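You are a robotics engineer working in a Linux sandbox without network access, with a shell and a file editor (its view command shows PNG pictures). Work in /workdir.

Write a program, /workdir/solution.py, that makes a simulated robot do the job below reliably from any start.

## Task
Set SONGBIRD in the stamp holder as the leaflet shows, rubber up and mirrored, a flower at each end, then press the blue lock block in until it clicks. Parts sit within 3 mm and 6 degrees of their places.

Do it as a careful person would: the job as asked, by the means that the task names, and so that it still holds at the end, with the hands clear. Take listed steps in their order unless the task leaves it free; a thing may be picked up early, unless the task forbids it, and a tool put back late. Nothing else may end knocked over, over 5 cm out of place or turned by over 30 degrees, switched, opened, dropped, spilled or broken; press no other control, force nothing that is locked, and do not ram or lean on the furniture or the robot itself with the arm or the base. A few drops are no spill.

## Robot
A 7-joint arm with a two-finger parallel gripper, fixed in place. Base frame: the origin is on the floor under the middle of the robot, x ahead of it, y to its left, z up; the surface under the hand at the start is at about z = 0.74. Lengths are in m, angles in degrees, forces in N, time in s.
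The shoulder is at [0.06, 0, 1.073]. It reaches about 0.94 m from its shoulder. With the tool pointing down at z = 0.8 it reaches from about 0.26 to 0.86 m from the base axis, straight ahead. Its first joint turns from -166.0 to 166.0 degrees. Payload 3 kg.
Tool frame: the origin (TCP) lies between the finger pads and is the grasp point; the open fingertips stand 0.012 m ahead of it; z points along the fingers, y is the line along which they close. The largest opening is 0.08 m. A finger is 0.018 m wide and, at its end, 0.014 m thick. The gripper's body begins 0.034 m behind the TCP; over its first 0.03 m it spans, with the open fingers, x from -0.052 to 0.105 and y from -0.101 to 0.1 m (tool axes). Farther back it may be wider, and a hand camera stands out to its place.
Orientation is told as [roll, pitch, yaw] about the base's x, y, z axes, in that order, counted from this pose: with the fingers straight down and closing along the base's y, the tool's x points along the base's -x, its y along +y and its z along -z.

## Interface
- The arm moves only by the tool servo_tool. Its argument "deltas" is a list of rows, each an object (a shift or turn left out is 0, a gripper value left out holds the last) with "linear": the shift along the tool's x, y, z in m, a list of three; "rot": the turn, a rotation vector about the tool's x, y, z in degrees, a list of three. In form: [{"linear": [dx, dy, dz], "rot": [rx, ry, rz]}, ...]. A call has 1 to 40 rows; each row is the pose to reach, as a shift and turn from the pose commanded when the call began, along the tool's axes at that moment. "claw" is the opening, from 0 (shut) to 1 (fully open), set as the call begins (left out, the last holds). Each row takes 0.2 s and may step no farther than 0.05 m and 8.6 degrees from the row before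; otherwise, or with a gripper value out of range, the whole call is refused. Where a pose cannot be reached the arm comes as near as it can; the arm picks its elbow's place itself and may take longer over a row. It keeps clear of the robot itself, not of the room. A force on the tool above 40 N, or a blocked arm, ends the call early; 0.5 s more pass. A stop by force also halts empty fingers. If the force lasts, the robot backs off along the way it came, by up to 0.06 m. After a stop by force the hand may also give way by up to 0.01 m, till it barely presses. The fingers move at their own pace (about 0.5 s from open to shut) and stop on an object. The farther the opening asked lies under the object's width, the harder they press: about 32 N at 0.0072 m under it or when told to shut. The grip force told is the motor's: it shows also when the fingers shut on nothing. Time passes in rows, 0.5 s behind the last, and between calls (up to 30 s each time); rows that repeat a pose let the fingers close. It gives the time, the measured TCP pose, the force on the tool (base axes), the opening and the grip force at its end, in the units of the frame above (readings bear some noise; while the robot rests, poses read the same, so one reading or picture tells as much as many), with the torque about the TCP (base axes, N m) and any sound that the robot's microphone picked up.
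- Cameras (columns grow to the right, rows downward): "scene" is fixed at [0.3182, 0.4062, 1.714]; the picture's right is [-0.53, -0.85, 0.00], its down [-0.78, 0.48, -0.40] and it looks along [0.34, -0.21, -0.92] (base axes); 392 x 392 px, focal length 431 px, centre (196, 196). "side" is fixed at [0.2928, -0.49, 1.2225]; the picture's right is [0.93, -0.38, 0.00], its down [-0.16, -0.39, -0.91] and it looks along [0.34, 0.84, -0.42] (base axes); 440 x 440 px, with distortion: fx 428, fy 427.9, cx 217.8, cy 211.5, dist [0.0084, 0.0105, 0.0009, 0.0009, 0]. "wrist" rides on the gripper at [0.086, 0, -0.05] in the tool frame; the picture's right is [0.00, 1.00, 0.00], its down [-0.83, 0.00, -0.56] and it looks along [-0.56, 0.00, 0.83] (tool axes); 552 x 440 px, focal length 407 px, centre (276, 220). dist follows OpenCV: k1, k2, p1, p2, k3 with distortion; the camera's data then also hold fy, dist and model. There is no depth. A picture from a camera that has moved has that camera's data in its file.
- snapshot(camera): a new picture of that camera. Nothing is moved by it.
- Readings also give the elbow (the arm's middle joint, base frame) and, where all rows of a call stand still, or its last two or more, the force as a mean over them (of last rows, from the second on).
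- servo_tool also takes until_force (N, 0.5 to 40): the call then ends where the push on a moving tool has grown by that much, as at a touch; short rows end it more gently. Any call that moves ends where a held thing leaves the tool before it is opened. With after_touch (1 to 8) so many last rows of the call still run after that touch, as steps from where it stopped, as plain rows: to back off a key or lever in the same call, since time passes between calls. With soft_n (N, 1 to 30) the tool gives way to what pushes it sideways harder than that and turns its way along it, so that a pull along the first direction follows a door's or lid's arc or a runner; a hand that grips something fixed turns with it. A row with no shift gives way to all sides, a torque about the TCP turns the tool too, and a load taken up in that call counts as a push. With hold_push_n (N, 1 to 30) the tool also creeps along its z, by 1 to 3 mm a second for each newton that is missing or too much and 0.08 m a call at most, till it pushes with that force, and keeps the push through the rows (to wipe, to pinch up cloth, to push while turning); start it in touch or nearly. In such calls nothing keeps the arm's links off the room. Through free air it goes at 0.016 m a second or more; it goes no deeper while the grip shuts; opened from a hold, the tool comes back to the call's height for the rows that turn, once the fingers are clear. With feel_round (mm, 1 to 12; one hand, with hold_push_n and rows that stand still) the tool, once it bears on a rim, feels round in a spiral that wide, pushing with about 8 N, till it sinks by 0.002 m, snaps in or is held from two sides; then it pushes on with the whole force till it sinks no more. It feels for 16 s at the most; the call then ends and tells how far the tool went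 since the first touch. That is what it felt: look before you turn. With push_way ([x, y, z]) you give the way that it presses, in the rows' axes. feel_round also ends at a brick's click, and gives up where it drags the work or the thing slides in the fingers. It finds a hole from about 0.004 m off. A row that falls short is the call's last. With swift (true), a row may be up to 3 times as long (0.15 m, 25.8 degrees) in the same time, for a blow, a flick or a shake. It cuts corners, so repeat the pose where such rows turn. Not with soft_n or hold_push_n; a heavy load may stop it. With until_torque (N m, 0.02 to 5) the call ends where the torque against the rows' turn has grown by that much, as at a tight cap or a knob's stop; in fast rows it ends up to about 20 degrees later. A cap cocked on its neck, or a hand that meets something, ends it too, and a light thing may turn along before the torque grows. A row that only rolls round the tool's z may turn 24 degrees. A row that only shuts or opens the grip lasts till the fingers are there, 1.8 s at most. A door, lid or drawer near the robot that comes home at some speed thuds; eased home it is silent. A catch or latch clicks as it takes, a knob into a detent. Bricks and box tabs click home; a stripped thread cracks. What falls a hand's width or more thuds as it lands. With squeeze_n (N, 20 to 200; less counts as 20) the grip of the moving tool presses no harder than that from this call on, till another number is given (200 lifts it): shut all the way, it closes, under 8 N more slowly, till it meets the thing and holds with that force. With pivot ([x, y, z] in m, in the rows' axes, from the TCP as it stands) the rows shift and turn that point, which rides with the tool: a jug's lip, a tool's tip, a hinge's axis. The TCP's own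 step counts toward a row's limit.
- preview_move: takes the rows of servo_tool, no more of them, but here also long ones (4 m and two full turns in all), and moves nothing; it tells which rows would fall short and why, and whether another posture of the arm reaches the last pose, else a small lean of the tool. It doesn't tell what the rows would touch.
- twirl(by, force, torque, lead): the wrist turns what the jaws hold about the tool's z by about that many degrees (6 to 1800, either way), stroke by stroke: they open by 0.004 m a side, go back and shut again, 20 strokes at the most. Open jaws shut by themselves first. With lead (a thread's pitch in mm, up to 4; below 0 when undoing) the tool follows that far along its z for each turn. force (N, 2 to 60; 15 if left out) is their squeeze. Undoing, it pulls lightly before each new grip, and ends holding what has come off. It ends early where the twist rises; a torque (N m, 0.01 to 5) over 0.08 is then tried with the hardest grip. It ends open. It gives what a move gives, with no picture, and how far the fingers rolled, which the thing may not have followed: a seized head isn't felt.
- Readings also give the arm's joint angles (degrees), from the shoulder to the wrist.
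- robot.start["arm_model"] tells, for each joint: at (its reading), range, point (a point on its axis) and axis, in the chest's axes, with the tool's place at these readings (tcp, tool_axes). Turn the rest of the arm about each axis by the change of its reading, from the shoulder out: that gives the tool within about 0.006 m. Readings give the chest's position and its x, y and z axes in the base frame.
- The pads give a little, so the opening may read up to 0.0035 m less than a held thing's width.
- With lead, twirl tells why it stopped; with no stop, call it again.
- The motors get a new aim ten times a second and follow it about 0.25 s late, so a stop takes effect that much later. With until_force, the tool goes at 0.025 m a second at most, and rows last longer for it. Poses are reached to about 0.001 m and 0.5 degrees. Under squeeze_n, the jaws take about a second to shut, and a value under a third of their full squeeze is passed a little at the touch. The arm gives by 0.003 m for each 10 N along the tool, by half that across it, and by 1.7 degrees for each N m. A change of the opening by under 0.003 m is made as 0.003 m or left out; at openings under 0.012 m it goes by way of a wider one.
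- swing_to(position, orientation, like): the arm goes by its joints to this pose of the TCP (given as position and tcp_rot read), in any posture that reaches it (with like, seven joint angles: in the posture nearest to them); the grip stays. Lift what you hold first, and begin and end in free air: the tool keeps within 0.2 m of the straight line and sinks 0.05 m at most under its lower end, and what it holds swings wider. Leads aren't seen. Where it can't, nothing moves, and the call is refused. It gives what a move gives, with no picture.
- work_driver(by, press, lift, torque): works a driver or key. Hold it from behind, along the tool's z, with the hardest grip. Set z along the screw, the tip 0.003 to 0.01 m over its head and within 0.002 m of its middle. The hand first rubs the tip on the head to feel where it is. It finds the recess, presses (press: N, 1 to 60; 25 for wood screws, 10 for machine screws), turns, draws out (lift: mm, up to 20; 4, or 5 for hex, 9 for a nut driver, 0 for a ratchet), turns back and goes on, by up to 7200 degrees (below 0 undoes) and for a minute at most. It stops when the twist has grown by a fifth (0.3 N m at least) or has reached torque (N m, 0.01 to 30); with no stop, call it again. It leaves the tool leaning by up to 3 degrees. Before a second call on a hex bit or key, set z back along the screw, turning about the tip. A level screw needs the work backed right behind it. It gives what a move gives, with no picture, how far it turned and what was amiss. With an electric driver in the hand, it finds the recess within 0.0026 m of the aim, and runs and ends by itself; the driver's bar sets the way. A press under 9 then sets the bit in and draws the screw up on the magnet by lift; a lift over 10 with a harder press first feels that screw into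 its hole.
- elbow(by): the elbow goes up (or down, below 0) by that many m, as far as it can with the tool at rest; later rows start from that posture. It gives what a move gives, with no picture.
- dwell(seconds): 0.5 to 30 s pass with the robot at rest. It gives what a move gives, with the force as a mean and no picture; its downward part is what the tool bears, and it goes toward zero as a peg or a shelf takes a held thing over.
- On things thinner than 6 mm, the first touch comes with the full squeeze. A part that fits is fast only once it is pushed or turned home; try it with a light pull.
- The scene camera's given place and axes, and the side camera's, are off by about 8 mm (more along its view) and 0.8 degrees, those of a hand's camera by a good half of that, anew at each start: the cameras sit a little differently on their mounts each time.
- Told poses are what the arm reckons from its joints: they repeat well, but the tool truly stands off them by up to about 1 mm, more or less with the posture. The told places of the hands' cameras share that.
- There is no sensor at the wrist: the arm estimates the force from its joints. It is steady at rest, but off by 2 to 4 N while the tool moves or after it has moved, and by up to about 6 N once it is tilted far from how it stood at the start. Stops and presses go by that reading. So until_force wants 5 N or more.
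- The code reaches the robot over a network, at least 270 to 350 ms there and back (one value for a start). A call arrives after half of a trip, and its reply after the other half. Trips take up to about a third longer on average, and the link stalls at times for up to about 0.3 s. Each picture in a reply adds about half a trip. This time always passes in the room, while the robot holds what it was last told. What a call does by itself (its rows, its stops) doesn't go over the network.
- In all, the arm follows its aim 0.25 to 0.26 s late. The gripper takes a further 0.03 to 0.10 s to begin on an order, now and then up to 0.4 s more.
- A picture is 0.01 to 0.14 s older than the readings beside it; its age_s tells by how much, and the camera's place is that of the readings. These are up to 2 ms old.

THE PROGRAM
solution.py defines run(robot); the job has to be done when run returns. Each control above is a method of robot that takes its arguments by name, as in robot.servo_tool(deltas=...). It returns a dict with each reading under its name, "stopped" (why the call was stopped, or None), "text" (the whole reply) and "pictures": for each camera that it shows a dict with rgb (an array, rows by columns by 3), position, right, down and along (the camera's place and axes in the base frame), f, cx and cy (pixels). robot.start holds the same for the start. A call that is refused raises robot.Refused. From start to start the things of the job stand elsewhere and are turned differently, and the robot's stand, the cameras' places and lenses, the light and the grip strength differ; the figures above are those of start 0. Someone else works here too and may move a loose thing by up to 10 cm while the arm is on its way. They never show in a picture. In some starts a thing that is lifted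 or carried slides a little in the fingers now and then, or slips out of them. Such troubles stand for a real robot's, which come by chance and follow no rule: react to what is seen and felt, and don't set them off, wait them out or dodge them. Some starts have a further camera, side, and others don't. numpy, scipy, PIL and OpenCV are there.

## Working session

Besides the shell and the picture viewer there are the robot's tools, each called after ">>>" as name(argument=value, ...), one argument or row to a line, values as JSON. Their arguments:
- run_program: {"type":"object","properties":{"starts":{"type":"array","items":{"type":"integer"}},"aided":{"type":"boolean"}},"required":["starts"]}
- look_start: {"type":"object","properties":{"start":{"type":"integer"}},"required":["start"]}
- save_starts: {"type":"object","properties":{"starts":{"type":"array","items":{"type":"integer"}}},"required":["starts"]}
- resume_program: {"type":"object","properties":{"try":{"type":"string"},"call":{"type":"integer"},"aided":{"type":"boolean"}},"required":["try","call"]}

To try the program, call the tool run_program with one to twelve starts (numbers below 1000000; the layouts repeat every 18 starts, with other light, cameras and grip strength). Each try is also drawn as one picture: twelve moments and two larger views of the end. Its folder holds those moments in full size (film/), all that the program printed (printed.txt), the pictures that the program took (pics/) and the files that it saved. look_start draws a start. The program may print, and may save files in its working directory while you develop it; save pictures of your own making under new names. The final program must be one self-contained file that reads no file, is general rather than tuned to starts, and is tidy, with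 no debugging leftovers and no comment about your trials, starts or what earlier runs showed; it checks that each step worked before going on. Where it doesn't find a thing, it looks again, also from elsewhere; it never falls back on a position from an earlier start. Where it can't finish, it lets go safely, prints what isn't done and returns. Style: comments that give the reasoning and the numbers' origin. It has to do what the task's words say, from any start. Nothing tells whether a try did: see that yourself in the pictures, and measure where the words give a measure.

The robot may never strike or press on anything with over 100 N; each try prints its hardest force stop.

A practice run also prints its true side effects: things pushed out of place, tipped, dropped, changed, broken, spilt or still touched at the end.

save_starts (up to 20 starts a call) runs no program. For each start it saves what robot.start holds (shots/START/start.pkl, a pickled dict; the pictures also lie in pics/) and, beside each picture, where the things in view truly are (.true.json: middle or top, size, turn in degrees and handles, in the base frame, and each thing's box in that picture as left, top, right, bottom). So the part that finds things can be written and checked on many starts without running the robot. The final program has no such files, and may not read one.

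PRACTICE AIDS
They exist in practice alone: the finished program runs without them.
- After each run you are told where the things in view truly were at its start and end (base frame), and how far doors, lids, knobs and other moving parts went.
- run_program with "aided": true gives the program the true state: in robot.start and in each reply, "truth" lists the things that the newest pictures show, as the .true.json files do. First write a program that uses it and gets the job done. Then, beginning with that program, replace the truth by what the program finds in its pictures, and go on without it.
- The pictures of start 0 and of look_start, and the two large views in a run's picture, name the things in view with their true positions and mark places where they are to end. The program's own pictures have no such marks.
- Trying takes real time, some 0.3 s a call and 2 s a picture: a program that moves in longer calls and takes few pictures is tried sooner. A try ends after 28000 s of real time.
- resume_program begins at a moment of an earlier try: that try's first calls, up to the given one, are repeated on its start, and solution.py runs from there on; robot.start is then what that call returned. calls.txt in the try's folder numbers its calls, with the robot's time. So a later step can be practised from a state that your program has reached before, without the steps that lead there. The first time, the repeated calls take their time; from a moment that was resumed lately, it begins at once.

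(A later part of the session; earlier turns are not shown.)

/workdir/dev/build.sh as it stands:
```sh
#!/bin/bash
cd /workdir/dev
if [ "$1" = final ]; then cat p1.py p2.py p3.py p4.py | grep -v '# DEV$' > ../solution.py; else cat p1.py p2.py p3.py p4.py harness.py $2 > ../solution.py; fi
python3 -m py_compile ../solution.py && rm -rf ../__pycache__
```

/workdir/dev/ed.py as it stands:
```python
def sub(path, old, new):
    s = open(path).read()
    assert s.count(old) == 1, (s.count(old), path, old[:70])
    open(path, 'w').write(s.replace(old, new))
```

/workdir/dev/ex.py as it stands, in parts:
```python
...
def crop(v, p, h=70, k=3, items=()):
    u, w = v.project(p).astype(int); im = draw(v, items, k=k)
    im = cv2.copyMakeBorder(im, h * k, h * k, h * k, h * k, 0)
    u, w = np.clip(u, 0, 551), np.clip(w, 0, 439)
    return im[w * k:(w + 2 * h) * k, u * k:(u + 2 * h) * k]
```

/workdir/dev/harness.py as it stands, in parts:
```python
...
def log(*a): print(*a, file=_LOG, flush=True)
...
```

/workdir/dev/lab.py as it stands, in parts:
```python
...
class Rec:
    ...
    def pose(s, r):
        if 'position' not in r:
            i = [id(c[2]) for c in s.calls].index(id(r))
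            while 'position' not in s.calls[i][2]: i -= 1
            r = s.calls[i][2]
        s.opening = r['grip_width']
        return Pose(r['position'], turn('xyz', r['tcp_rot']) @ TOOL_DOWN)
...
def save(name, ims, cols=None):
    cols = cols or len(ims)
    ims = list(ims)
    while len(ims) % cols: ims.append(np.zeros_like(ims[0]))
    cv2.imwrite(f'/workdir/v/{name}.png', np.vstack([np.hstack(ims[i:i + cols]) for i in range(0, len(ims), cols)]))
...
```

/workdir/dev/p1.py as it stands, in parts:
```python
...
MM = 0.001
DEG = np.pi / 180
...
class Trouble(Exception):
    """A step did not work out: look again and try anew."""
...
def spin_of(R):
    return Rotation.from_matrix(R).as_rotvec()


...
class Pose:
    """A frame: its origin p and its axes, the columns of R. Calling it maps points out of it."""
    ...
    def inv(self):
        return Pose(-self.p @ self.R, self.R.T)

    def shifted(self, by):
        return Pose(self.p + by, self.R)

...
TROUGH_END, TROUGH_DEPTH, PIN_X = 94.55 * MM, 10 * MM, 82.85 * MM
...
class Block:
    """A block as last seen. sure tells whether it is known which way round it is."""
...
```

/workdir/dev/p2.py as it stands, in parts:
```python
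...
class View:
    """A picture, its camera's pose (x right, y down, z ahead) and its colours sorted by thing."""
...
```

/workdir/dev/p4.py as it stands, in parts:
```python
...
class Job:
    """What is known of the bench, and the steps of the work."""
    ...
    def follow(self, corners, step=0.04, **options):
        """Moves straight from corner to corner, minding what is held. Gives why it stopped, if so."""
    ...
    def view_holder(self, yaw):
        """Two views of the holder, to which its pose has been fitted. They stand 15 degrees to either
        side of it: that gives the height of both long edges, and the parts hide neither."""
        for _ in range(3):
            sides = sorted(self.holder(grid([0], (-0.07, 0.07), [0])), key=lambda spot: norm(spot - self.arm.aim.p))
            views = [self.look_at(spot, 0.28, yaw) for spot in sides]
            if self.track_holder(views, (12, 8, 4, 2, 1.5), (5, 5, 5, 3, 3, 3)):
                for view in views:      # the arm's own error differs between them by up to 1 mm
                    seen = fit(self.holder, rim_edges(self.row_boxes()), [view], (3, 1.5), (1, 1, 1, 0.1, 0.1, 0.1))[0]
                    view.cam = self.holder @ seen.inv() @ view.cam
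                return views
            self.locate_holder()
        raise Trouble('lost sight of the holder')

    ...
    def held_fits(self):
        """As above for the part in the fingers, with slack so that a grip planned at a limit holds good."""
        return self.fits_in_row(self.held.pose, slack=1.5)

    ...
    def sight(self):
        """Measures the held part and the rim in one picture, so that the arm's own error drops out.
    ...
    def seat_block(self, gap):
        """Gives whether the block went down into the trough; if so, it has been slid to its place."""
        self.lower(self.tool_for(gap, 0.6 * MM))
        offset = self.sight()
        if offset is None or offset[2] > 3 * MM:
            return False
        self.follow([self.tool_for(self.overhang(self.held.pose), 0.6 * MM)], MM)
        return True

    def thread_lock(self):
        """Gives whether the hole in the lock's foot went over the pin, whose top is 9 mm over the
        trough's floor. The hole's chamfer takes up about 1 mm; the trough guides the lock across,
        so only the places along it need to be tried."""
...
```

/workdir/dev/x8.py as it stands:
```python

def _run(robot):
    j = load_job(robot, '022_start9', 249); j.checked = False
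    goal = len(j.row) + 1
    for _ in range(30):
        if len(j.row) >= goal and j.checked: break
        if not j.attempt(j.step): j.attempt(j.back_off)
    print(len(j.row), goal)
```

>>> run_program(
  starts=[77777],
  aided=true,
)

```text
start 77777: the program ran to its end; ended at 566 s after 335 calls; force stops 0; side effects: none; picture: runs/029_start77777/film.png
truly, at the start (base frame, m): brass stamp holder middle [0.557, 0.097, 0.763], turned 106.0 degrees; flower block middle [0.619, 0.397, 0.762], turned 164.0 degrees; letter d block middle [0.691, 0.222, 0.762], turned 78.0 degrees; letter r block middle [0.622, -0.125, 0.762], turned 1.0 degrees; letter i block middle [0.723, 0.39, 0.762], turned -87.0 degrees; letter b block middle [0.808, 0.001, 0.762], turned 81.0 degrees; letter g block middle [0.8, -0.16, 0.762], turned -82.0 degrees; letter n block middle [0.632, 0.24, 0.762], turned 1.0 degrees; letter o block middle [0.671, -0.022, 0.762], turned 5.0 degrees; letter s block middle [0.693, 0.329, 0.762], turned -150.0 degrees; flower block middle [0.622, -0.18, 0.762], turned -139.0 degrees; blue lock block middle [0.735, -0.285, 0.761], turned 35.0 degrees; word stamp project board middle [0.673, 0.12, 0.747], turned -90.0 degrees; letter a block middle [0.643, 0.345, 0.762], turned -90.0 degrees; letter e block middle [0.723, -0.09, 0.762], turned -89.0 degrees
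truly, at the end (base frame, m): brass stamp holder middle [0.557, 0.097, 0.763], turned 106.0 degrees; flower block middle [0.539, 0.158, 0.78], turned 106.0 degrees; letter d block middle [0.576, 0.03, 0.78], turned 106.0 degrees; letter r block middle [0.571, 0.047, 0.78], turned 106.0 degrees; letter i block middle [0.568, 0.061, 0.78], turned 106.0 degrees; letter b block middle [0.564, 0.075, 0.78], turned 106.0 degrees; letter g block middle [0.559, 0.092, 0.78], turned 106.0 degrees; letter n block middle [0.554, 0.109, 0.78], turned 106.0 degrees; letter o block middle [0.549, 0.126, 0.78], turned 106.0 degrees; letter s block middle [0.544, 0.143, 0.78], turned 106.0 degrees; flower block middle [0.581, 0.014, 0.78], turned -74.0 degrees; blue lock block middle [0.534, 0.177, 0.779], turned -74.0 degrees; word stamp project board middle [0.673, 0.12, 0.747], turned -90.0 degrees; letter e block middle [0.723, -0.09, 0.762], turned -89.0 degrees; letter a block middle [0.643, 0.345, 0.762], turned -90.0 degrees
Done: SONGBIRD is set and the lock block has clicked.
```

```bash
cd /workdir/runs/028_start77777; python3 - <<'EOF'
from PIL import Image, ImageDraw
names = ['140','143','185','188','190','195']
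ims = [Image.open(f'pics/{n}_wrist.png').convert('RGB').crop((156,230,416,440)).resize((520,420), Image.LANCZOS).point(lambda v: int(255*(v/255)**0.6)) for n in names]
W,H = ims[0].size
o = Image.new('RGB', (3*W, 2*H))
for i,(im,n) in enumerate(zip(ims,names)):
    ImageDraw.Draw(im).text((5,5), n, fill='yellow'); o.paste(im, (i//2*W, i%2*H))
o.save('/workdir/v/a.png')
EOF
cat pics/143_wrist.json | head -c 700; echo; grep -n "===== I" -A45 ../029_start77777/log.txt | cut -c1-220
```

```text
{"position": [0.542, 0.1498, 0.8494], "right": [0.9576, 0.2881, -0.0002], "down": [0.2384, -0.7923, 0.5616], "along": [0.1616, -0.5378, -0.8274], "f": 407.4, "cx": 276.0, "cy": 220.0, "age_s": 0.051}
180:===== I
181-   move [679.9 391.2 866.2 y-178.4 t160.0]  err [-0.18  0.86 -1.12 -0.19  0.19 -0.02] t 175.2 F [-3.5, 0.0, -2.2] w 0.033 J [ 33  40   0  96 -22  29  49]  
182-   look #104
183-scan S(0.2,-0.1,0.0,-0) I(-0.1,0.3,0.0,1) T(-0.3,0.6,-0.0,1)
184-   move [723.2 386.0 829.5 y-86.2 t180.0] {'claw': 0.42500000000000004} err [-0.81 -0.14 -1.17 -0.11 -0.01  0.1 ] t 180.0 F [-3.8, -0.1, -2.3] w 0.033 J [ 15  61  24  64 -25  60 -53]  
185-   look #106
186-scan S(-0.1,-0.1,0.0,-0) I(-0.2,0.5,0.0,0) T(-0.5,1.1,0.0,-0)
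187-pick I [723.0 386.2 774.0 y-86.6 t180.0] opening 0.034
188-   move [723.0 386.2 798.7 y-86.6 t180.0] {'claw': 0.42500000000000004} err [ 0.17 -0.3  -0.63 -0.08 -0.11 -0.11] t 182.1 F [-0.5, 0.7, -2.5] w 0.033 J [ 16  64  24  63 -25  58 -53]  
189-   move [723.0 386.2 774.0 y-86.6 t180.0] {'until_force': 8} err [-0.03  0.2  -0.33 -0.08 -0.11 -0.01] t 184.6 F [-1.3, 0.8, -0.2] w 0.033 J [ 16  66  23  61 -25  57 -53]  
190-   move [723.0 386.3 773.9 y-86.6 t180.0] {'claw': 0.0} err [-0.12  0.14 -0.23 -0.06 -0.07 -0.01] t 186.0 F [-1.3, 0.6, -0.2] w 0.025 J [ 16  66  23  61 -25  57 -53]  
191-   move [723.0 386.3 827.2 y-86.6 t179.9]  err [-0.09  0.2  -0.35 -0.04 -0.05 -0.1 ] t 187.9 F [-2.2, 1.6, -2.1] w 0.025 J [ 16  61  24  64 -24  60 -53]  
192-   look #111
193-held 1.73 [ 0.26  0.02 -0.6  -0.01  0.06 -0.03] [-3.8 0.0 12.1 y-0.0 t179.9]
194-   elbow [ 20  59  17  64 -18  59 -56] [ 0.04  0.14 -0.15 -0.03 -0.04 -0.07]
195-   move [538.7 158.2 826.6 y106.5 t179.5]  err [ 0.85 -1.03  0.27  0.26  0.09 -0.  ] t 195.3 F [-2.0, 0.0, -1.9] w 0.025 J [ 35  19 -15 136  12  27  83]  
196-   look #114
197-   searched 1.55 1.67 [ 0.33  0.12 -0.63  0.04  0.   -0.08]
198-held 1.67 [0. 0. 0. 0. 0. 0.] [-3.8 0.1 12.0 y-0.1 t179.9]
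199-holder [ 0.17 -0.77 -0.66 -0.    0.   -0.01] [1.] [557.5 97.4 776.5 y106.5 t0.4]
200-offset [96.85  0.19 35.99]
201-   move [566.9 66.5 820.5 y106.4 t179.5]  err [ 0.83 -0.63 -0.19  0.    0.06  0.26] t 197.9 F [-2.8, 1.5, 0.1] w 0.025 J [ 26  21 -17 134  14  27  71]  
202-   look #116
203-held 1.46 [ 0.17  0.07 -0.05  0.03  0.01 -0.02] [-3.6 0.2 12.0 y-0.1 t179.9]
204-holder [-0.    0.38  0.14  0.    0.01  0.09] [1.] [557.1 97.3 776.7 y106.6 t0.4]
205-offset [ 1.56 -1.12 29.57]
206-   move [566.5 66.3 820.6 y106.5 t179.6]  err [ 1.07 -0.26 -0.29  0.11  0.12  0.19] t 199.8 F [-2.9, 1.6, 0.2] w 0.025 J [ 26  21 -17 134  14  27  71]  
207-   move [566.3 66.2 795.2 y106.5 t179.6] {'until_force': 8} err [ 0.27 -0.25  0.51  0.01  0.09  0.19] t 202.7 F [-1.5, 1.2, -0.3] w 0.025 J [ 24  25 -15 134  16  24  69]  
208-   move [566.3 66.2 791.2 y106.5 t179.6] {'until_force': 8} err [ 0.27 -0.15  0.31  0.01  0.09  0.19] t 204.9 F [-2.3, 1.1, 0.8] w 0.025 J [ 24  26 -15 133  16  23  69]  
209-   look #120
210-held 1.44 [ 0.02 -0.    0.02  0.01 -0.01 -0.  ] [-3.8 0.1 12.1 y-0.1 t179.9]
211-holder [ 0.    0.09  0.55 -0.    0.01 -0.01] [1.] [557.1 97.3 777.2 y106.6 t0.4]
212-offset [ 1.86 -0.3   0.55]
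213-   move [566.8 64.5 791.8 y106.5 t179.5]  err [-0.44  0.13 -0.42  0.01  0.08  0.18] t 207.1 F [-2.4, 1.7, -0.1] w 0.025 J [ 24  26 -15 133  16  23  69]  
214-   move [566.7 64.5 791.7 y106.6 t179.5] {'claw': 0.41250000000000003} err [ 0.09 -0.31 -0.19  0.01  0.06 -0.37] t 208.5 F [-1.3, 0.3, -1.3] w 0.033 J [ 24  26 -15 133  17  23  69]  
215-   move [566.7 64.4 814.7 y106.5 t179.5]  err [-0.54  0.08  0.26  0.    0.04 -0.26] t 210.0 F [-2.0, -0.1, -0.5] w 0.033 J [ 25  22 -16 134  15  26  71]  
216-   move [508.2 25.2 968.7 y106.4 t150.0]  err [-0.12 -0.36  0.15  0.05 -0.17  0.02] t 212.1 F [-2.1, 0.2, -2.3] w 0.033 J [ 11  -2 -17 137  31  61  48]  
217-   look #125
218-   move [642.4 65.2 967.8 y106.4 t150.0]  err [-0.07  0.13 -0.04  0.02 -0.08  0.07] t 214.7 F [-2.4, -0.5, -2.5] w 0.033 J [ 11  19 -14 110  36  67  52]  
219-   look #127
220-holder [-0.07  0.14 -0.33 -0.29 -0.06 -0.08] [1. 1.] [557.0 97.2 776.9 y106.5 t0.2]
221-  row flower [-0.08 -0.04  0.57  0.01  0.04  0.04] 0.92 0.93 1
222-  row D [-0.27  0.33  0.46 -0.02 -0.01  0.12] 1.0 0.93 1
223-  row R [-0.02  0.28  0.49 -0.02  0.01  0.14] 1.0 0.92 1
224-  row I [-0.01 -0.01  0.61  0.01  0.01 -0.01] 1.0 0.95 1
225-  row B [-2.06 -0.08  1.43  0.01 -0.    0.17] 0.31 0.0 8
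```

View /workdir/v/a.png

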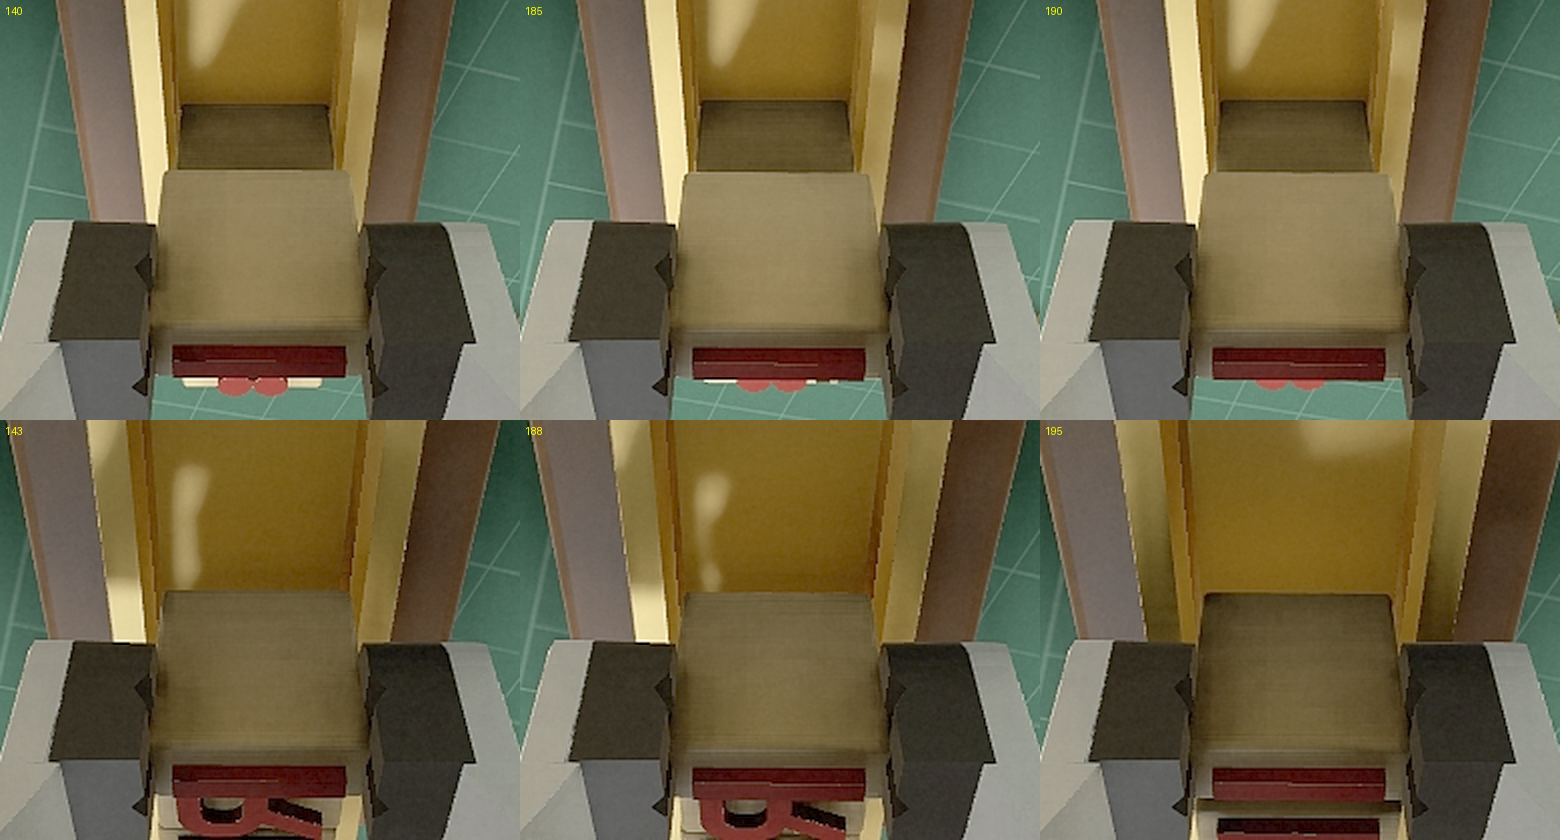

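```bash
cd /workdir/dev; cat > t35.py <<'EOF'
import json, pickle, sys
from PIL import Image
src = ''.join(l for f in ('p1','p2','p3','p4') for l in open(f + '.py') if not l.rstrip().endswith('# DEV'))
exec(src)
np.set_printoptions(precision=2, suppress=True, linewidth=200)
st = pickle.load(open('/workdir/runs/029_start77777/states.pkl','rb'))[116]
P = lambda p: p and Pose(*p); B = lambda b: b and Block(b[0], P(b[1]), b[2])
class A: pass
for n in (138,140,143,145,149,151,154,182,185,188,190,195):
    j = Job.__new__(Job); j.arm = A()
    j.holder, j.row, j.held, j.gripped = P(st['holder']), [B(b) for b in st['row']], B(st['held']), P(st['gripped'])
    d = json.load(open(f'/workdir/runs/028_start77777/pics/{n}_wrist.json')); d['rgb'] = np.array(Image.open(f'/workdir/runs/028_start77777/pics/{n}_wrist.png').convert('RGB'))
    v = View(d); v.tool, v.cam = v.told @ P(st['seat']).inv(), v.told @ P(st['mount'])
    j.arm.look = lambda: v; j.arm.opening = 0.025; j.arm.calibrated = True
    off = j.sight()
    rel = j.holder.inv() @ v.tool @ j.held.pose
    print(n, 'offset', off/MM, 'rot', spin_of(rel.R)/DEG, 'tool', v.tool.p/MM, 'held', j.held.pose.p/MM, 'holder', j.holder.p/MM, round(j.holder.yaw,2))
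EOF
python3 t35.py; sed -n 105,165p ../runs/028_start77777/calls.txt | tr '\n' ';'
```

```text
138 offset [99.03  0.59 34.94] rot [0.07 0.27 0.29] tool [538.65 159.54 826.05] held [-3.65  0.19 12.38] holder [557.55  97.66 776.63] 106.59
140 offset [ 2.71  0.41 29.5 ] rot [-0.4   0.12 -0.24] tool [566.05  66.95 820.34] held [-3.66  0.14 12.37] holder [557.28  97.34 776.53] 106.67
143 offset [ 2.91 -0.56  7.94] rot [-0.36  0.11  0.15] tool [566.61  67.36 799.1 ] held [-3.67  0.14 12.39] holder [557.11  97.29 776.82] 106.72
145 offset [ 2.9  -0.26 29.69] rot [-0.37  0.09  0.23] tool [566.5   67.27 820.69] held [-3.66  0.16 12.36] holder [557.18  97.31 776.69] 106.66
149 offset [ 2.82 -0.34  7.75] rot [-0.34  0.13 -0.32] tool [566.5   67.24 799.03] held [-3.67  0.06 12.37] holder [557.09  97.28 776.96] 106.68
151 offset [ 3.28 -0.22 30.05] rot [-0.29  0.11  0.28] tool [566.49  67.65 821.01] held [-3.65  0.17 12.33] holder [557.3   97.35 776.68] 106.69
154 offset [ 2.72 -0.71  8.19] rot [-0.37  0.07  0.03] tool [566.8   67.2  799.43] held [-3.66  0.18 12.3 ] holder [557.13  97.29 777.  ] 106.71
182 offset [97.63  0.62 36.11] rot [-0.13 -0.1  -0.01] tool [538.97 158.06 827.13] held [-3.88  0.22 12.15] holder [557.59  97.43 776.74] 106.6
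185 offset [ 2.28  0.14 30.25] rot [-0.27  0.2  -0.42] tool [566.32  66.77 821.11] held [-3.84  0.2  12.14] holder [557.24  97.33 776.77] 106.66
188 offset [ 2.87 -0.13  7.63] rot [-0.23  0.18  0.11] tool [566.5   67.39 798.71] held [-3.76  0.15 12.12] holder [557.39  97.37 777.01] 106.74
190 offset [ 2.8   0.01 30.95] rot [-0.29  0.24 -0.27] tool [566.26  67.31 821.85] held [-3.85  0.18 12.15] holder [557.15  97.3  776.81] 106.73
195 offset [2.63 0.25 0.92] rot [-0.27  0.18 -0.28] tool [566.15  67.02 791.93] held [-3.73  0.07 12.15] holder [557.28  97.34 776.92] 106.76
105 187.2 s servo_tool;106 188.6 s servo_tool;107 190.5 s servo_tool;108 190.9 s snapshot;109 192.5 s elbow;110 193.9 s elbow;111 199.2 s servo_tool;112 199.6 s snapshot;113 201.8 s servo_tool;114 202.1 s snapshot;115 203.6 s servo_tool;116 206.5 s servo_tool;117 206.8 s snapshot;118 208.8 s servo_tool;119 209.2 s snapshot;120 210.7 s servo_tool;121 213.7 s servo_tool;122 214.0 s snapshot;123 216.0 s servo_tool;124 216.3 s snapshot;125 217.9 s servo_tool;126 220.8 s servo_tool;127 221.2 s snapshot;128 223.1 s servo_tool;129 224.4 s servo_tool;130 226.7 s servo_tool;131 227.0 s snapshot;132 229.1 s servo_tool;133 231.9 s servo_tool;134 234.0 s servo_tool;135 235.5 s servo_tool;136 237.2 s servo_tool;137 239.3 s servo_tool;138 239.7 s snapshot;139 241.9 s servo_tool;140 242.3 s snapshot;141 247.0 s servo_tool;142 247.4 s snapshot;143 251.3 s servo_tool;144 251.7 s snapshot;145 253.4 s servo_tool;146 255.8 s servo_tool;147 257.3 s servo_tool;148 259.2 s servo_tool;149 259.6 s snapshot;150 261.2 s elbow;151 263.8 s servo_tool;152 264.1 s snapshot;153 266.3 s servo_tool;154 266.6 s snapshot;155 268.2 s servo_tool;156 271.2 s servo_tool;157 271.6 s snapshot;158 273.5 s servo_tool;159 273.9 s snapshot;160 275.4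 s servo_tool;161 278.3 s servo_tool;162 280.4 s servo_tool;163 280.7 s snapshot;164 282.5 s servo_tool;165 284.0 s servo_tool;
```

```bash
cd /workdir/runs; python3 - <<'EOF'
import glob, re, numpy as np
ok, bad = [], []
for f in sorted(glob.glob('02[3-9]_start*/log.txt')):
    L = open(f).read().split('\n'); kind = None
    for i,l in enumerate(L):
        if l.startswith('====='): kind = l.split()[1]
        if l.startswith('offset'):
            v = [float(x) for x in l[8:-1].split()]
            if v[2] < 20:
                (ok if v[2] < 3 else bad).append((f[:14], kind, v, [x for x in L[i-6:i] if 'move' in x][-1].split(' F ')[1][:22]))
print(len(ok), len(bad))
for b in bad: print(b)
y = np.array([o[2][1] for o in ok]); print(y.mean(), y.std(), np.percentile(y,[0,1,5,95,99,100]))
import collections
d = collections.defaultdict(list)
for o in ok: d[o[0]].append(o[2][1])
print([round(np.mean(v),2) for v in d.values()])
EOF
cat /workdir/dev/mkx.sh; cat /workdir/dev/x6.py
```

```text
218 13
('025_start37/lo', 'lock', [-0.22, -0.27, 8.25], '[1.0, -0.9, 0.5] w 0.0')
('025_start37/lo', 'lock', [-1.26, -0.35, 9.42], '[0.6, -0.3, 0.6] w 0.0')
('025_start37/lo', 'lock', [0.11, -0.12, 7.77], '[1.3, 0.8, -0.3] w 0.0')
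('025_start37/lo', 'lock', [-2.0, 0.22, 9.39], '[1.4, 0.4, 0.8] w 0.02')
('025_start37/lo', 'lock', [1.73, -0.18, 9.56], '[0.8, 0.2, 0.0] w 0.02')
('025_start37/lo', 'lock', [-0.41, -0.26, 4.88], '[0.6, -0.2, 0.2] w 0.0')
('025_start38/lo', 'lock', [-0.3, -0.14, 4.85], '[0.5, -0.3, 0.7] w 0.0')
('025_start39/lo', 'lock', [0.32, 0.14, 5.46], '[-0.8, -0.7, 0.7] w 0.')
('025_start40/lo', 'lock', [-0.14, 0.31, 5.43], '[0.1, -0.2, -0.4] w 0.')
('025_start42/lo', 'lock', [0.27, 0.05, 5.34], '[1.1, 1.5, -1.5] w 0.0')
('025_start43/lo', 'lock', [-0.3, -0.28, 3.84], '[-1.8, -0.4, 1.7] w 0.')
('025_start44/lo', 'lock', [-0.21, -0.36, 7.95], '[-1.7, -0.4, 0.7] w 0.')
('025_start46/lo', 'lock', [0.36, 0.06, 4.77], '[0.2, 0.0, 1.0] w 0.02')
-0.007706422018348624 0.25632237810692754 [-0.53   -0.47   -0.3945  0.4115  0.4883  0.58  ]
[np.float64(-0.28), np.float64(0.17), np.float64(0.01), np.float64(0.05), np.float64(-0.02), np.float64(-0.02), np.float64(0.01), np.float64(-0.02), np.float64(0.12), np.float64(-0.16), np.float64(-0.06), np.float64(0.06), np.float64(-0.05), np.float64(-0.09), np.float64(-0.21), np.float64(0.17), np.float64(-0.03), np.float64(0.1), np.float64(-0.04), np.float64(-0.13), np.float64(-0.04), np.float64(0.24), np.float64(-0.09)]
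#!/bin/bash
# mkx.sh FOLDER N PARTS : resume and go on till so many more parts are set
cat > x8.py <<F

def _run(robot):
    j = load_job(robot, '$1', $2); j.checked = False
    goal = len(j.row) + $3
    for _ in range(30):
        if len(j.row) >= goal and j.checked: break
        if not j.attempt(j.step): j.attempt(j.back_off)
    print(len(j.row), goal)
F
./build.sh dev x8.py

# ---- stress: forced drops
_rng = np.random.default_rng(int(time.time())); _follow = Job.follow
_due = set(_rng.choice(11, 3, replace=False).tolist()) | ({10} if _rng.random() < .4 else set())
def _follow2(s, corners, step=0.04, **o):
    if s.held and len(s.row) in _due and 'until_force' not in o:
        pts = [s.arm.aim] + corners; poses = [p for a, b in zip(pts, pts[1:]) for p in between(a, b, step)]
        Q = s.holder.inv()(np.array([p.p for p in poses]))
        ks = [k for k, q in enumerate(Q) if abs(q[0]) < .13 and abs(q[1]) < .05 and q[2] > 0.04]
        if ks:
            k = int(_rng.choice(ks)); _due.discard(len(s.row))
            s.arm.run(poses[:max(k - 1, 1)]); w = s.arm.opening
            log('FORCED', s.held.kind, (Q[k] / MM).round())
            nxt = poses[min(k + 1, len(poses) - 1)]
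            s.arm.run(poses[max(k - 1, 1):k + 2] or [nxt], claw=float((w + 5 * MM) / FULL_OPENING)); s.arm.grip(0)
            corners = [nxt]
    return _follow(s, corners, step, **o)
Job.follow = _follow2
```

```bash
cd /workdir/dev; cat > e3.py <<'EOF'
from ed import sub
sub('p4.py', '''        for _ in range(3):
            if self.sight() is None:
                raise Trouble('the holder has moved')
            if not self.held_fits():
                raise Trouble(f'{kind} has slid in the fingers')
''', '''        # Uneven light can bias the measured edges, so a part that catches in the trough's mouth is
        # tried again a little over the trough's play to either side.
        for aside in (0, 0.5 * MM, -0.5 * MM):
            if self.sight() is None:
                raise Trouble('the holder has moved')
            if not self.held_fits():
                raise Trouble(f'{kind} has slid in the fingers')
            self.held.pose = self.held.pose.shifted([0, aside, 0])
''')
EOF
python3 e3.py; cat > x9.py <<'EOF'

# ---- stress: the held part is measured 0.75 mm to one side
_mh = Job.measure_held
def _mh2(s, view):
    _mh(s, view)
    s.held.pose = s.held.pose.shifted([0, 0.75 * MM * (1 if len(s.row) % 2 else -1), 0])
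Job.measure_held = _mh2
EOF
./build.sh dev x9.py
```

```text
(no output)
```

>>> run_program(
  starts=[77777,1012],
  aided=true,
)

```text
start 77777: the program ran to its end; ended at 928 s after 550 calls; force stops 0; side effects: none; picture: runs/030_start77777/film.png
truly, at the start (base frame, m): brass stamp holder middle [0.557, 0.097, 0.763], turned 106.0 degrees; flower block middle [0.619, 0.397, 0.762], turned 164.0 degrees; letter d block middle [0.691, 0.222, 0.762], turned 78.0 degrees; letter r block middle [0.622, -0.125, 0.762], turned 1.0 degrees; letter i block middle [0.723, 0.39, 0.762], turned -87.0 degrees; letter b block middle [0.808, 0.001, 0.762], turned 81.0 degrees; letter g block middle [0.8, -0.16, 0.762], turned -82.0 degrees; letter n block middle [0.632, 0.24, 0.762], turned 1.0 degrees; letter o block middle [0.671, -0.022, 0.762], turned 5.0 degrees; letter s block middle [0.693, 0.329, 0.762], turned -150.0 degrees; flower block middle [0.622, -0.18, 0.762], turned -139.0 degrees; blue lock block middle [0.735, -0.285, 0.761], turned 35.0 degrees; word stamp project board middle [0.673, 0.12, 0.747], turned -90.0 degrees; letter a block middle [0.643, 0.345, 0.762], turned -90.0 degrees; letter e block middle [0.723, -0.09, 0.762], turned -89.0 degrees
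truly, at the end (base frame, m): brass stamp holder middle [0.557, 0.097, 0.763], turned 106.0 degrees; flower block middle [0.54, 0.158, 0.78], turned 106.0 degrees; letter d block middle [0.577, 0.03, 0.78], turned 106.0 degrees; letter r block middle [0.571, 0.047, 0.78], turned 106.0 degrees; letter i block middle [0.567, 0.061, 0.78], turned 107.0 degrees; letter b block middle [0.564, 0.074, 0.78], turned 106.0 degrees; letter g block middle [0.558, 0.091, 0.78], turned 106.0 degrees; letter n block middle [0.553, 0.108, 0.78], turned 106.0 degrees; letter o block middle [0.549, 0.125, 0.78], turned 106.0 degrees; letter s block middle [0.543, 0.142, 0.78], turned 106.0 degrees; flower block middle [0.581, 0.014, 0.78], turned -73.0 degrees; blue lock block middle [0.534, 0.177, 0.779], turned -74.0 degrees; word stamp project board middle [0.673, 0.12, 0.747], turned -90.0 degrees; letter e block middle [0.723, -0.09, 0.762], turned -89.0 degrees; word stamp leaflet middle [0.948, 0.143, 0.873], turned -91.0 degrees; letter a block middle [0.643, 0.345, 0.762], turned -90.0 degrees
N is not where it was
O did not go in
O did not go in
S did not go in
flower did not go in
Done: SONGBIRD is set and the lock block has clicked.

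start 1012: the program ran to its end; ended at 601 s after 341 calls; force stops 0; side effects: none; picture: runs/030_start1012/film.png
truly, at the start (base frame, m): brass stamp holder middle [0.478, 0.34, 0.762], turned -119.0 degrees; flower block middle [0.384, 0.639, 0.762], turned -21.0 degrees; letter d block middle [0.552, 0.526, 0.762], turned -21.0 degrees; letter r block middle [0.772, 0.249, 0.762], turned -95.0 degrees; letter i block middle [0.477, 0.651, 0.762], turned -62.0 degrees; letter b block middle [0.715, 0.365, 0.762], turned 82.0 degrees; letter g block middle [0.856, 0.265, 0.762], turned 152.0 degrees; letter n block middle [0.501, 0.555, 0.762], turned -66.0 degrees; letter o block middle [0.646, 0.325, 0.762], turned -121.0 degrees; letter s block middle [0.517, 0.615, 0.762], turned 103.0 degrees; flower block middle [0.783, 0.19, 0.762], turned -43.0 degrees; blue lock block middle [0.871, 0.214, 0.761], turned -45.0 degrees
truly, at the end (base frame, m): brass stamp holder middle [0.455, 0.318, 0.76], turned -124.0 degrees; flower block middle [0.503, 0.388, 0.783], turned 56.0 degrees; letter d block middle [0.494, 0.374, 0.782], turned -124.0 degrees; letter r block middle [0.483, 0.36, 0.781], turned -124.0 degrees; letter i block middle [0.476, 0.348, 0.78], turned -124.0 degrees; letter b block middle [0.468, 0.336, 0.779], turned -124.0 degrees; letter g block middle [0.458, 0.322, 0.778], turned -124.0 degrees; letter n block middle [0.448, 0.307, 0.777], turned -124.0 degrees; letter o block middle [0.438, 0.292, 0.776], turned -124.0 degrees; letter s block middle [0.428, 0.277, 0.774], turned -124.0 degrees; flower block middle [0.419, 0.264, 0.774], turned -124.0 degrees; blue lock block middle [0.408, 0.249, 0.772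], turned -124.0 degrees; word stamp project board middle [0.604, 0.413, 0.747], turned -45.0 degrees; letter e block middle [0.787, 0.299, 0.762], turned -44.0 degrees; letter a block middle [0.424, 0.552, 0.762], turned -45.0 degrees; word stamp leaflet middle [0.789, 0.616, 0.873], turned -46.0 degrees
Done: SONGBIRD is set and the lock block has clicked.
```

```bash
cd /workdir/runs; for s in 77777 1012; do echo $s; grep -E "^=====|^offset|TROUBLE" 030_start$s/log.txt | awk '/^=====/{printf "\n%s: ", $2} /^offset/{gsub(/[\[\]]/," "); if ($4<20) printf "(%s %s) ", $3, $4} /TROUBLE/{printf "T "}'; echo; done; grep -n "===== O" -A62 030_start77777/log.txt | grep -E "move|offset" | sed -n 7,32p | cut -c1-230
```

```text
77777

flower: (-0.5 0.91) 
D: (0.33 0.48) 
R: (-0.49 0.53) 
I: (-0.38 0.16) 
B: 
B: (0.41 0.72) 
G: 
G: (-0.49 0.57) 
N: T 
N: 
N: (-0.87 0.74) 
O: (0. 7.96) (-0.03 8.05) (0.19 7.7) T 
O: (-0.03 8.31) (-0.49 9.02) (0.4 7.68) T 
O: (0.27 7.94) (-0.12 8.47) (0.44 1.12) 
S: (-0.25 8.31) (0.1 7.66) (-0.28 8.31) T 
S: (-0.36 0.45) 
flower: (0.01 8.12) (0.23 7.45) (0.37 7.23) T 
flower: (0.14 7.84) (0.22 7.74) (0.4 0.27) 
lock: 
1012

flower: (0.42 0.5) 
D: (-0.39 0.46) 
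R: (0.55 0.99) 
I: (-0.57 0.7) 
B: (-0.32 0.95) 
G: 
G: (0.78 0.56) 
N: (0.37 1.12) 
O: (-0.27 0.76) 
S: (-0.4 0.61) 
flower: (-1.09 0.68) 
lock: 
lock: 
502-   move [574.4 40.1 827.5 y-73.7 t179.9]  err [ 0.5  -0.63 -0.74 -0.04 -0.27  0.21] t 477.6 F [0.1, -0.2, -1.3] w 0.025 J [ -4  20   8 134  -6  26 -98]  
506-offset [-90.32  -0.27  35.17]
507-   move [548.5 128.3 821.9 y-73.6 t180.0]  err [-0.67 -0.02 -0.14  0.01 -0.12  0.1 ] t 480.2 F [-1.2, 1.3, -1.7] w 0.025 J [  4  20  10 136  -8  24 -86]  
511-offset [ 2.39  0.04 30.3 ]
512-   move [548.3 128.3 821.6 y-73.6 t180.0]  err [-0.4  -0.06  0.17 -0.07 -0.25  0.08] t 482.2 F [-1.2, 1.3, -1.8] w 0.025 J [  4  20  10 136  -8  24 -86]  
513-   move [548.3 128.3 796.2 y-73.6 t180.0] {'until_force': 8} err [ 0.04 -0.51  3.37 -0.07 -0.25  0.08] t 485.0 F [-5.7, 0.6, 6.9] w 0.025 J [  4  23   9 136 -10  22 -85] stopped in row 10: the force on the tool changed by as m
517-offset [2.23 0.   7.96]
518-   move [548.6 128.2 821.6 y-73.5 t180.0]  err [-0.19  0.01 -0.28  0.05 -0.23  0.05] t 487.4 F [-1.9, 2.2, -2.2] w 0.025 J [  4  20  10 136  -8  24 -86]  
522-offset [ 2.43 -0.18 29.87]
523-   move [548.8 128.4 821.6 y-73.6 t179.9]  err [ 0.61  0.49 -0.39 -0.1  -0.26  0.08] t 489.3 F [-2.0, 1.9, -2.0] w 0.025 J [  4  20  10 136  -8  25 -86]  
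524-   move [548.7 128.5 796.2 y-73.6 t179.9] {'until_force': 8} err [-0.55 -0.28  3.31 -0.12 -0.17  0.08] t 492.2 F [-1.7, 0.5, -1.2] w 0.025 J [  4  23   9 136 -10  22 -85] stopped in row 10: the force on the tool changed by as 
528-offset [ 2.64 -0.03  8.05]
529-   move [548.4 128.1 821.6 y-73.6 t179.9]  err [ 0.96 -0.14  0.03  0.03 -0.24  0.07] t 494.5 F [-3.3, 0.9, -2.4] w 0.025 J [  3  20  10 136  -8  25 -86]  
533-offset [ 1.88 -0.98 30.11]
534-   move [547.8 128.1 821.3 y-73.6 t179.9]  err [ 0.2   0.18  0.17 -0.11 -0.28  0.06] t 496.5 F [-1.8, 1.1, -2.3] w 0.025 J [  3  20  10 136  -8  24 -86]  
535-   move [547.8 128.2 795.9 y-73.6 t179.9] {'until_force': 8} err [ 0.34 -0.19  3.37 -0.11 -0.28  0.06] t 499.5 F [-2.6, 1.4, 1.5] w 0.025 J [  4  23   9 136 -10  22 -85] stopped in row 10: the force on the tool changed by as m
539-offset [2.53 0.19 7.7 ]
540-   move [548.4 128.1 821.7 y-73.6 t179.9]  err [-0.45  0.08 -0.14 -0.11 -0.18  0.08] t 501.8 F [-0.5, -0.2, -2.4] w 0.025 J [  3  20  10 136  -9  24 -86]  
542-   move [548.3 128.1 827.0 y-73.6 t180.0]  err [ 0.49  0.36 -0.58 -0.05 -0.22  0.06] t 503.1 F [-0.4, -0.2, -1.7] w 0.025 J [  3  19  11 136  -8  25 -86]  
543-   move [651.6 182.4 827.0 y-73.5 t180.0]  err [ 0.03  0.23 -0.18 -0.04 -0.22  0.04] t 505.4 F [-1.2, 0.7, -1.6] w 0.025 J [  7  33  10 112 -10  36 -83]  
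548-   move [651.5 182.6 803.5 y-73.5 t180.0]  err [-0.21 -0.08  0.22 -0.04 -0.22  0.04] t 507.7 F [-0.3, 0.7, -0.2] w 0.025 J [  7  36  10 111 -10  34 -82]  
549-   move [651.5 182.6 777.5 y-73.5 t180.0] {'until_force': 8} err [ 0.19 -0.28 -0.38  0.17  0.47  0.04] t 510.6 F [-1.6, 2.3, -1.3] w 0.025 J [  7  39  10 110 -11  32 -82]  
550-   move [651.5 182.6 773.5 y-73.5 t180.0] {'until_force': 8} err [ 0.29 -0.08  0.92  0.08  0.44  0.04] t 512.7 F [-2.5, 0.8, 0.5] w 0.025 J [  7  39  10 110 -11  32 -82]  
569-   move [693.0 191.3 866.1 y16.4 t160.0]  err [-0.63  0.22 -0.13  0.09  0.03  0.19] t 525.5 F [0.2, 0.6, -1.4] w 0.033 J [   8   46   11   78   -8   77 -176]  
572-   move [651.8 182.3 829.8 y-73.2 t180.0] {'claw': 0.42500000000000004} err [ 0.06  0.58  0.56 -0.1  -0.03 -0.18] t 530.0 F [-1.2, 0.9, -1.1] w 0.033 J [ 21  32  -4 112   4  36 -92]  
576-   move [651.5 182.7 798.8 y-73.5 t180.0] {'claw': 0.42500000000000004} err [-0.19 -0.21 -0.23 -0.12  0.06  0.19] t 532.1 F [-1.2, 0.6, -1.8] w 0.033 J [ 21  36  -4 111   4  33 -92]  
```

```bash
cd /workdir/dev; cat > e4.py <<'EOF'
from ed import sub
sub('p4.py', '''        offset = self.sight()
        if offset is None or offset[2] > 3 * MM:
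            return False
''', '''        offset = self.sight()
        if offset is not None and 3 * MM < offset[2] < TROUGH_DEPTH - 0.8 * MM:
            # It has caught on the 2 mm chamfer of the mouth, which has steered it: go on from there.
            down = (0.6 * MM - offset[2]) * self.holder.R[:, 2]
            self.follow([self.arm.aim.shifted(down)], 0.8 * MM, until_force=12)
            offset = self.sight()
        if offset is None or offset[2] > 3 * MM:
            return False
''')
EOF
python3 e4.py; sed -i 's/0.75 \* MM/0.9 * MM/' x9.py; ./build.sh dev x9.py
```

```text
(no output)
```

>>> run_program(
  starts=[77777,1015,1017],
  aided=true,
)

```text
start 77777: the program ran to its end; ended at 590 s after 350 calls; force stops 0; side effects: none; picture: runs/031_start77777/film.png
truly, at the start (base frame, m): brass stamp holder middle [0.557, 0.097, 0.763], turned 106.0 degrees; flower block middle [0.619, 0.397, 0.762], turned 164.0 degrees; letter d block middle [0.691, 0.222, 0.762], turned 78.0 degrees; letter r block middle [0.622, -0.125, 0.762], turned 1.0 degrees; letter i block middle [0.723, 0.39, 0.762], turned -87.0 degrees; letter b block middle [0.808, 0.001, 0.762], turned 81.0 degrees; letter g block middle [0.8, -0.16, 0.762], turned -82.0 degrees; letter n block middle [0.632, 0.24, 0.762], turned 1.0 degrees; letter o block middle [0.671, -0.022, 0.762], turned 5.0 degrees; letter s block middle [0.693, 0.329, 0.762], turned -150.0 degrees; flower block middle [0.622, -0.18, 0.762], turned -139.0 degrees; blue lock block middle [0.735, -0.285, 0.761], turned 35.0 degrees; word stamp project board middle [0.673, 0.12, 0.747], turned -90.0 degrees; letter a block middle [0.643, 0.345, 0.762], turned -90.0 degrees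; letter e block middle [0.723, -0.09, 0.762], turned -89.0 degrees
truly, at the end (base frame, m): brass stamp holder middle [0.557, 0.097, 0.763], turned 106.0 degrees; flower block middle [0.539, 0.157, 0.78], turned 107.0 degrees; letter d block middle [0.577, 0.03, 0.78], turned 107.0 degrees; letter r block middle [0.571, 0.047, 0.78], turned 106.0 degrees; letter i block middle [0.567, 0.06, 0.78], turned 106.0 degrees; letter b block middle [0.564, 0.074, 0.78], turned 106.0 degrees; letter g block middle [0.558, 0.091, 0.78], turned 106.0 degrees; letter n block middle [0.553, 0.108, 0.78], turned 106.0 degrees; letter o block middle [0.549, 0.125, 0.78], turned 107.0 degrees; letter s block middle [0.544, 0.142, 0.78], turned 107.0 degrees; flower block middle [0.581, 0.014, 0.78], turned -74.0 degrees; blue lock block middle [0.534, 0.176, 0.779], turned -73.0 degrees; word stamp project board middle [0.673, 0.12, 0.747], turned -90.0 degrees; letter e block middle [0.723, -0.09, 0.762], turned -89.0 degrees; word stamp leaflet middle [0.948, 0.143, 0.873], turned -91.0 degrees; letter a block middle [0.643, 0.345, 0.762], turned -90.0 degrees
R is not where it was
Done: SONGBIRD is set and the lock block has clicked.

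start 1015: the program ran to its end; ended at 702 s after 398 calls; force stops 0; side effects: none; picture: runs/031_start1015/film.png
truly, at the start (base frame, m): brass stamp holder middle [0.526, 0.237, 0.762], turned 11.0 degrees; flower block middle [0.654, 0.491, 0.762], turned -46.0 degrees; letter d block middle [0.747, 0.342, 0.762], turned -165.0 degrees; letter r block middle [0.623, 0.027, 0.762], turned 39.0 degrees; letter i block middle [0.723, 0.49, 0.762], turned -87.0 degrees; letter b block middle [0.761, 0.138, 0.762], turned -6.0 degrees; letter g block middle [0.813, -0.059, 0.762], turned 48.0 degrees; letter n block middle [0.678, 0.338, 0.762], turned -122.0 degrees; letter o block middle [0.644, 0.102, 0.762], turned -51.0 degrees; letter s block middle [0.748, 0.435, 0.762], turned -85.0 degrees; flower block middle [0.664, -0.044, 0.762], turned 34.0 degrees; blue lock block middle [0.741, -0.157, 0.761], turned 32.0 degrees
truly, at the end (base frame, m): brass stamp holder middle [0.551, 0.237, 0.762], turned 10.0 degrees; flower block middle [0.612, 0.248, 0.78], turned 10.0 degrees; letter d block middle [0.482, 0.225, 0.778], turned 10.0 degrees; letter r block middle [0.499, 0.228, 0.778], turned 10.0 degrees; letter i block middle [0.513, 0.23, 0.778], turned 10.0 degrees; letter b block middle [0.527, 0.232, 0.779], turned 10.0 degrees; letter g block middle [0.545, 0.236, 0.779], turned 10.0 degrees; letter n block middle [0.562, 0.238, 0.779], turned 10.0 degrees; letter o block middle [0.579, 0.242, 0.779], turned 10.0 degrees; letter s block middle [0.597, 0.244, 0.78], turned 10.0 degrees; flower block middle [0.466, 0.222, 0.778], turned 10.0 degrees; blue lock block middle [0.633, 0.251, 0.779], turned -170.0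 degrees; word stamp project board middle [0.673, 0.22, 0.747], turned -90.0 degrees; letter a block middle [0.643, 0.445, 0.762], turned -90.0 degrees; letter e block middle [0.723, 0.01, 0.762], turned -89.0 degrees; word stamp leaflet middle [0.943, 0.22, 0.873], turned -90.0 degrees
N is not where it was
Done: SONGBIRD is set and the lock block has clicked.

start 1017: the program ran to its end; ended at 537 s after 306 calls; force stops 0; side effects: none; picture: runs/031_start1017/film.png
truly, at the start (base frame, m): brass stamp holder middle [0.541, 0.109, 0.762], turned 51.0 degrees; flower block middle [0.637, 0.434, 0.762], turned 19.0 degrees; letter d block middle [0.689, 0.282, 0.762], turned 144.0 degrees; letter r block middle [0.62, -0.069, 0.762], turned -136.0 degrees; letter i block middle [0.688, 0.423, 0.762], turned -164.0 degrees; letter b block middle [0.725, 0.002, 0.762], turned -108.0 degrees; letter g block middle [0.723, -0.178, 0.762], turned 23.0 degrees; letter n block middle [0.653, 0.274, 0.762], turned -4.0 degrees; letter o block middle [0.663, -0.051, 0.762], turned -165.0 degrees; letter s block middle [0.683, 0.325, 0.762], turned -79.0 degrees; flower block middle [0.667, -0.157, 0.762], turned 22.0 degrees; blue lock block middle [0.697, -0.28, 0.761], turned -70.0 degrees; letter a block middle [0.643, 0.345, 0.762], turned -90.0 degrees
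truly, at the end (base frame, m): brass stamp holder middle [0.542, 0.107, 0.762], turned 50.0 degrees; flower block middle [0.582, 0.156, 0.78], turned 50.0 degrees; letter d block middle [0.497, 0.054, 0.778], turned 50.0 degrees; letter r block middle [0.508, 0.068, 0.778], turned 50.0 degrees; letter i block middle [0.518, 0.079, 0.778], turned 50.0 degrees; letter b block middle [0.526, 0.09, 0.779], turned 50.0 degrees; letter g block middle [0.538, 0.103, 0.779], turned 50.0 degrees; letter n block middle [0.549, 0.117, 0.779], turned 50.0 degrees; letter o block middle [0.56, 0.13, 0.78], turned 50.0 degrees; letter s block middle [0.571, 0.144, 0.78], turned 50.0 degrees; flower block middle [0.486, 0.041, 0.778], turned 50.0 degrees; blue lock block middle [0.594, 0.171, 0.78], turned -129.0 degrees; word stamp project board middle [0.673, 0.12, 0.747], turned -90.0 degrees; letter a block middle [0.643, 0.345, 0.762], turned -90.0 degrees; letter t block middle [0.723, 0.45, 0.762], turned -94.0 degrees; letter e block middle [0.723, -0.09, 0.762], turned -89.0 degrees
Done: SONGBIRD is set and the lock block has clicked.
```

```bash
cd /workdir/runs; for s in 77777 1015 1017; do echo $s; grep -E "^=====|^offset|TROUBLE" 031_start$s/log.txt | awk '/^=====/{printf "\n%s: ", $2} /^offset/{gsub(/[\[\]]/," "); if ($4<20) printf "(%s %s) ", $3, $4} /TROUBLE/{printf "T "}'; echo; done; cd ../dev; python3 rep.py 31
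```

```text
77777

flower: (-0.56 1.07) 
D: (0.35 7.7) (0.46 0.41) 
R: T 
R: (-0.59 0.6) 
I: (-0.43 0.26) 
B: 
B: (0.16 8.14) (0.47 0.71) 
G: 
G: (-0.56 0.74) 
N: (-0.73 0.43) 
O: (0.21 8.4) (0.39 8.07) (-1.1 10.33) (0.57 1.06) 
S: (0.44 0.32) 
flower: (-0.77 0.46) 
lock: 
1015

flower: (-0.66 1.4) 
D: (-0.69 0.21) 
R: (-0.75 7.22) (-0.55 1.45) 
I: 
I: (-0.69 0.92) 
B: (0.52 1.26) 
G: 
G: (-0.75 0.76) 
N: T 
N: (0.42 1.21) 
O: (-0.32 7.45) (-0.54 1.13) 
S: 
S: (0.79 1.07) 
flower: (-0.84 0.83) 
lock: 
1017

flower: (-0.73 0.19) 
D: (0.12 8.11) (0.67 0.64) 
R: 
R: (-0.83 1.08) 
I: (0.76 0.85) 
B: (-0.57 0.52) 
G: (0.65 0.55) 
N: (-0.43 0.7) 
O: (0.63 1.) 
S: (-0.42 0.92) 
flower: (0.61 0.33) 
lock: 
031_start1015 cpu 23.02 Done: SO | shift; #225 gone N; #225 N is not where it was; #387 snap 30
031_start1017 cpu 17.35 Done: SO | #296 snap 22
031_start77777 cpu 19.63 Done: SO | #83 R is not where it was; #341 snap 15
```

```bash
cd /workdir/dev; ./build.sh final; cp ../solution.py final_v2.py; python3 unused.py | head -3; awk 'length>120' ../solution.py; diff final_v1.py final_v2.py; grep -nE "pickle|DEV|truth|[^.]log\(|open\(" ../solution.py; python3 -c "
print([(s, s%18) for s in (180180+18*37*k+k for k in range(18))])"
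```

```text
unused ['_', '__call__', '__init__', '__matmul__']
undefined ['trouble']
['        down, right = np.gradient(np.log(cv2.GaussianBlur(self.rgb, (0, 0), 0.8) + 20), axis=(0, 1))', '    shade = (80 * np.log(cv2.GaussianBlur(view.rgb, (0, 0), 0.8) / 20 + 1)).astype(np.uint8)', "    bright = np.log(view.maps['brass'] + 10)", "    steps = sum(np.log((view.sample(view.maps['paper'], inside) + 10) / (view.sample(view.maps['paper'], outside) + 10))"]
1643c1643,1645
<         for _ in range(3):
---
>         # Uneven light can bias the measured edges, so a part that catches in the trough's mouth is
>         # tried again a little over the trough's play to either side.
>         for aside in (0, 0.5 * MM, -0.5 * MM):
1647a1650
>             self.held.pose = self.held.pose.shifted([0, aside, 0])
1660a1664,1668
>         if offset is not None and 3 * MM < offset[2] < TROUGH_DEPTH - 0.8 * MM:
>             # It has caught on the 2 mm chamfer of the mouth, which has steered it: go on from there.
>             down = (0.6 * MM - offset[2]) * self.holder.R[:, 2]
>             self.follow([self.arm.aim.shifted(down)], 0.8 * MM, until_force=12)
>             offset = self.sight()
[(180180, 0), (180847, 1), (181514, 2), (182181, 3), (182848, 4), (183515, 5), (184182, 6), (184849, 7), (185516, 8), (186183, 9), (186850, 10), (187517, 11), (188184, 12), (188851, 13), (189518, 14), (190185, 15), (190852, 16), (191519, 17)]
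```

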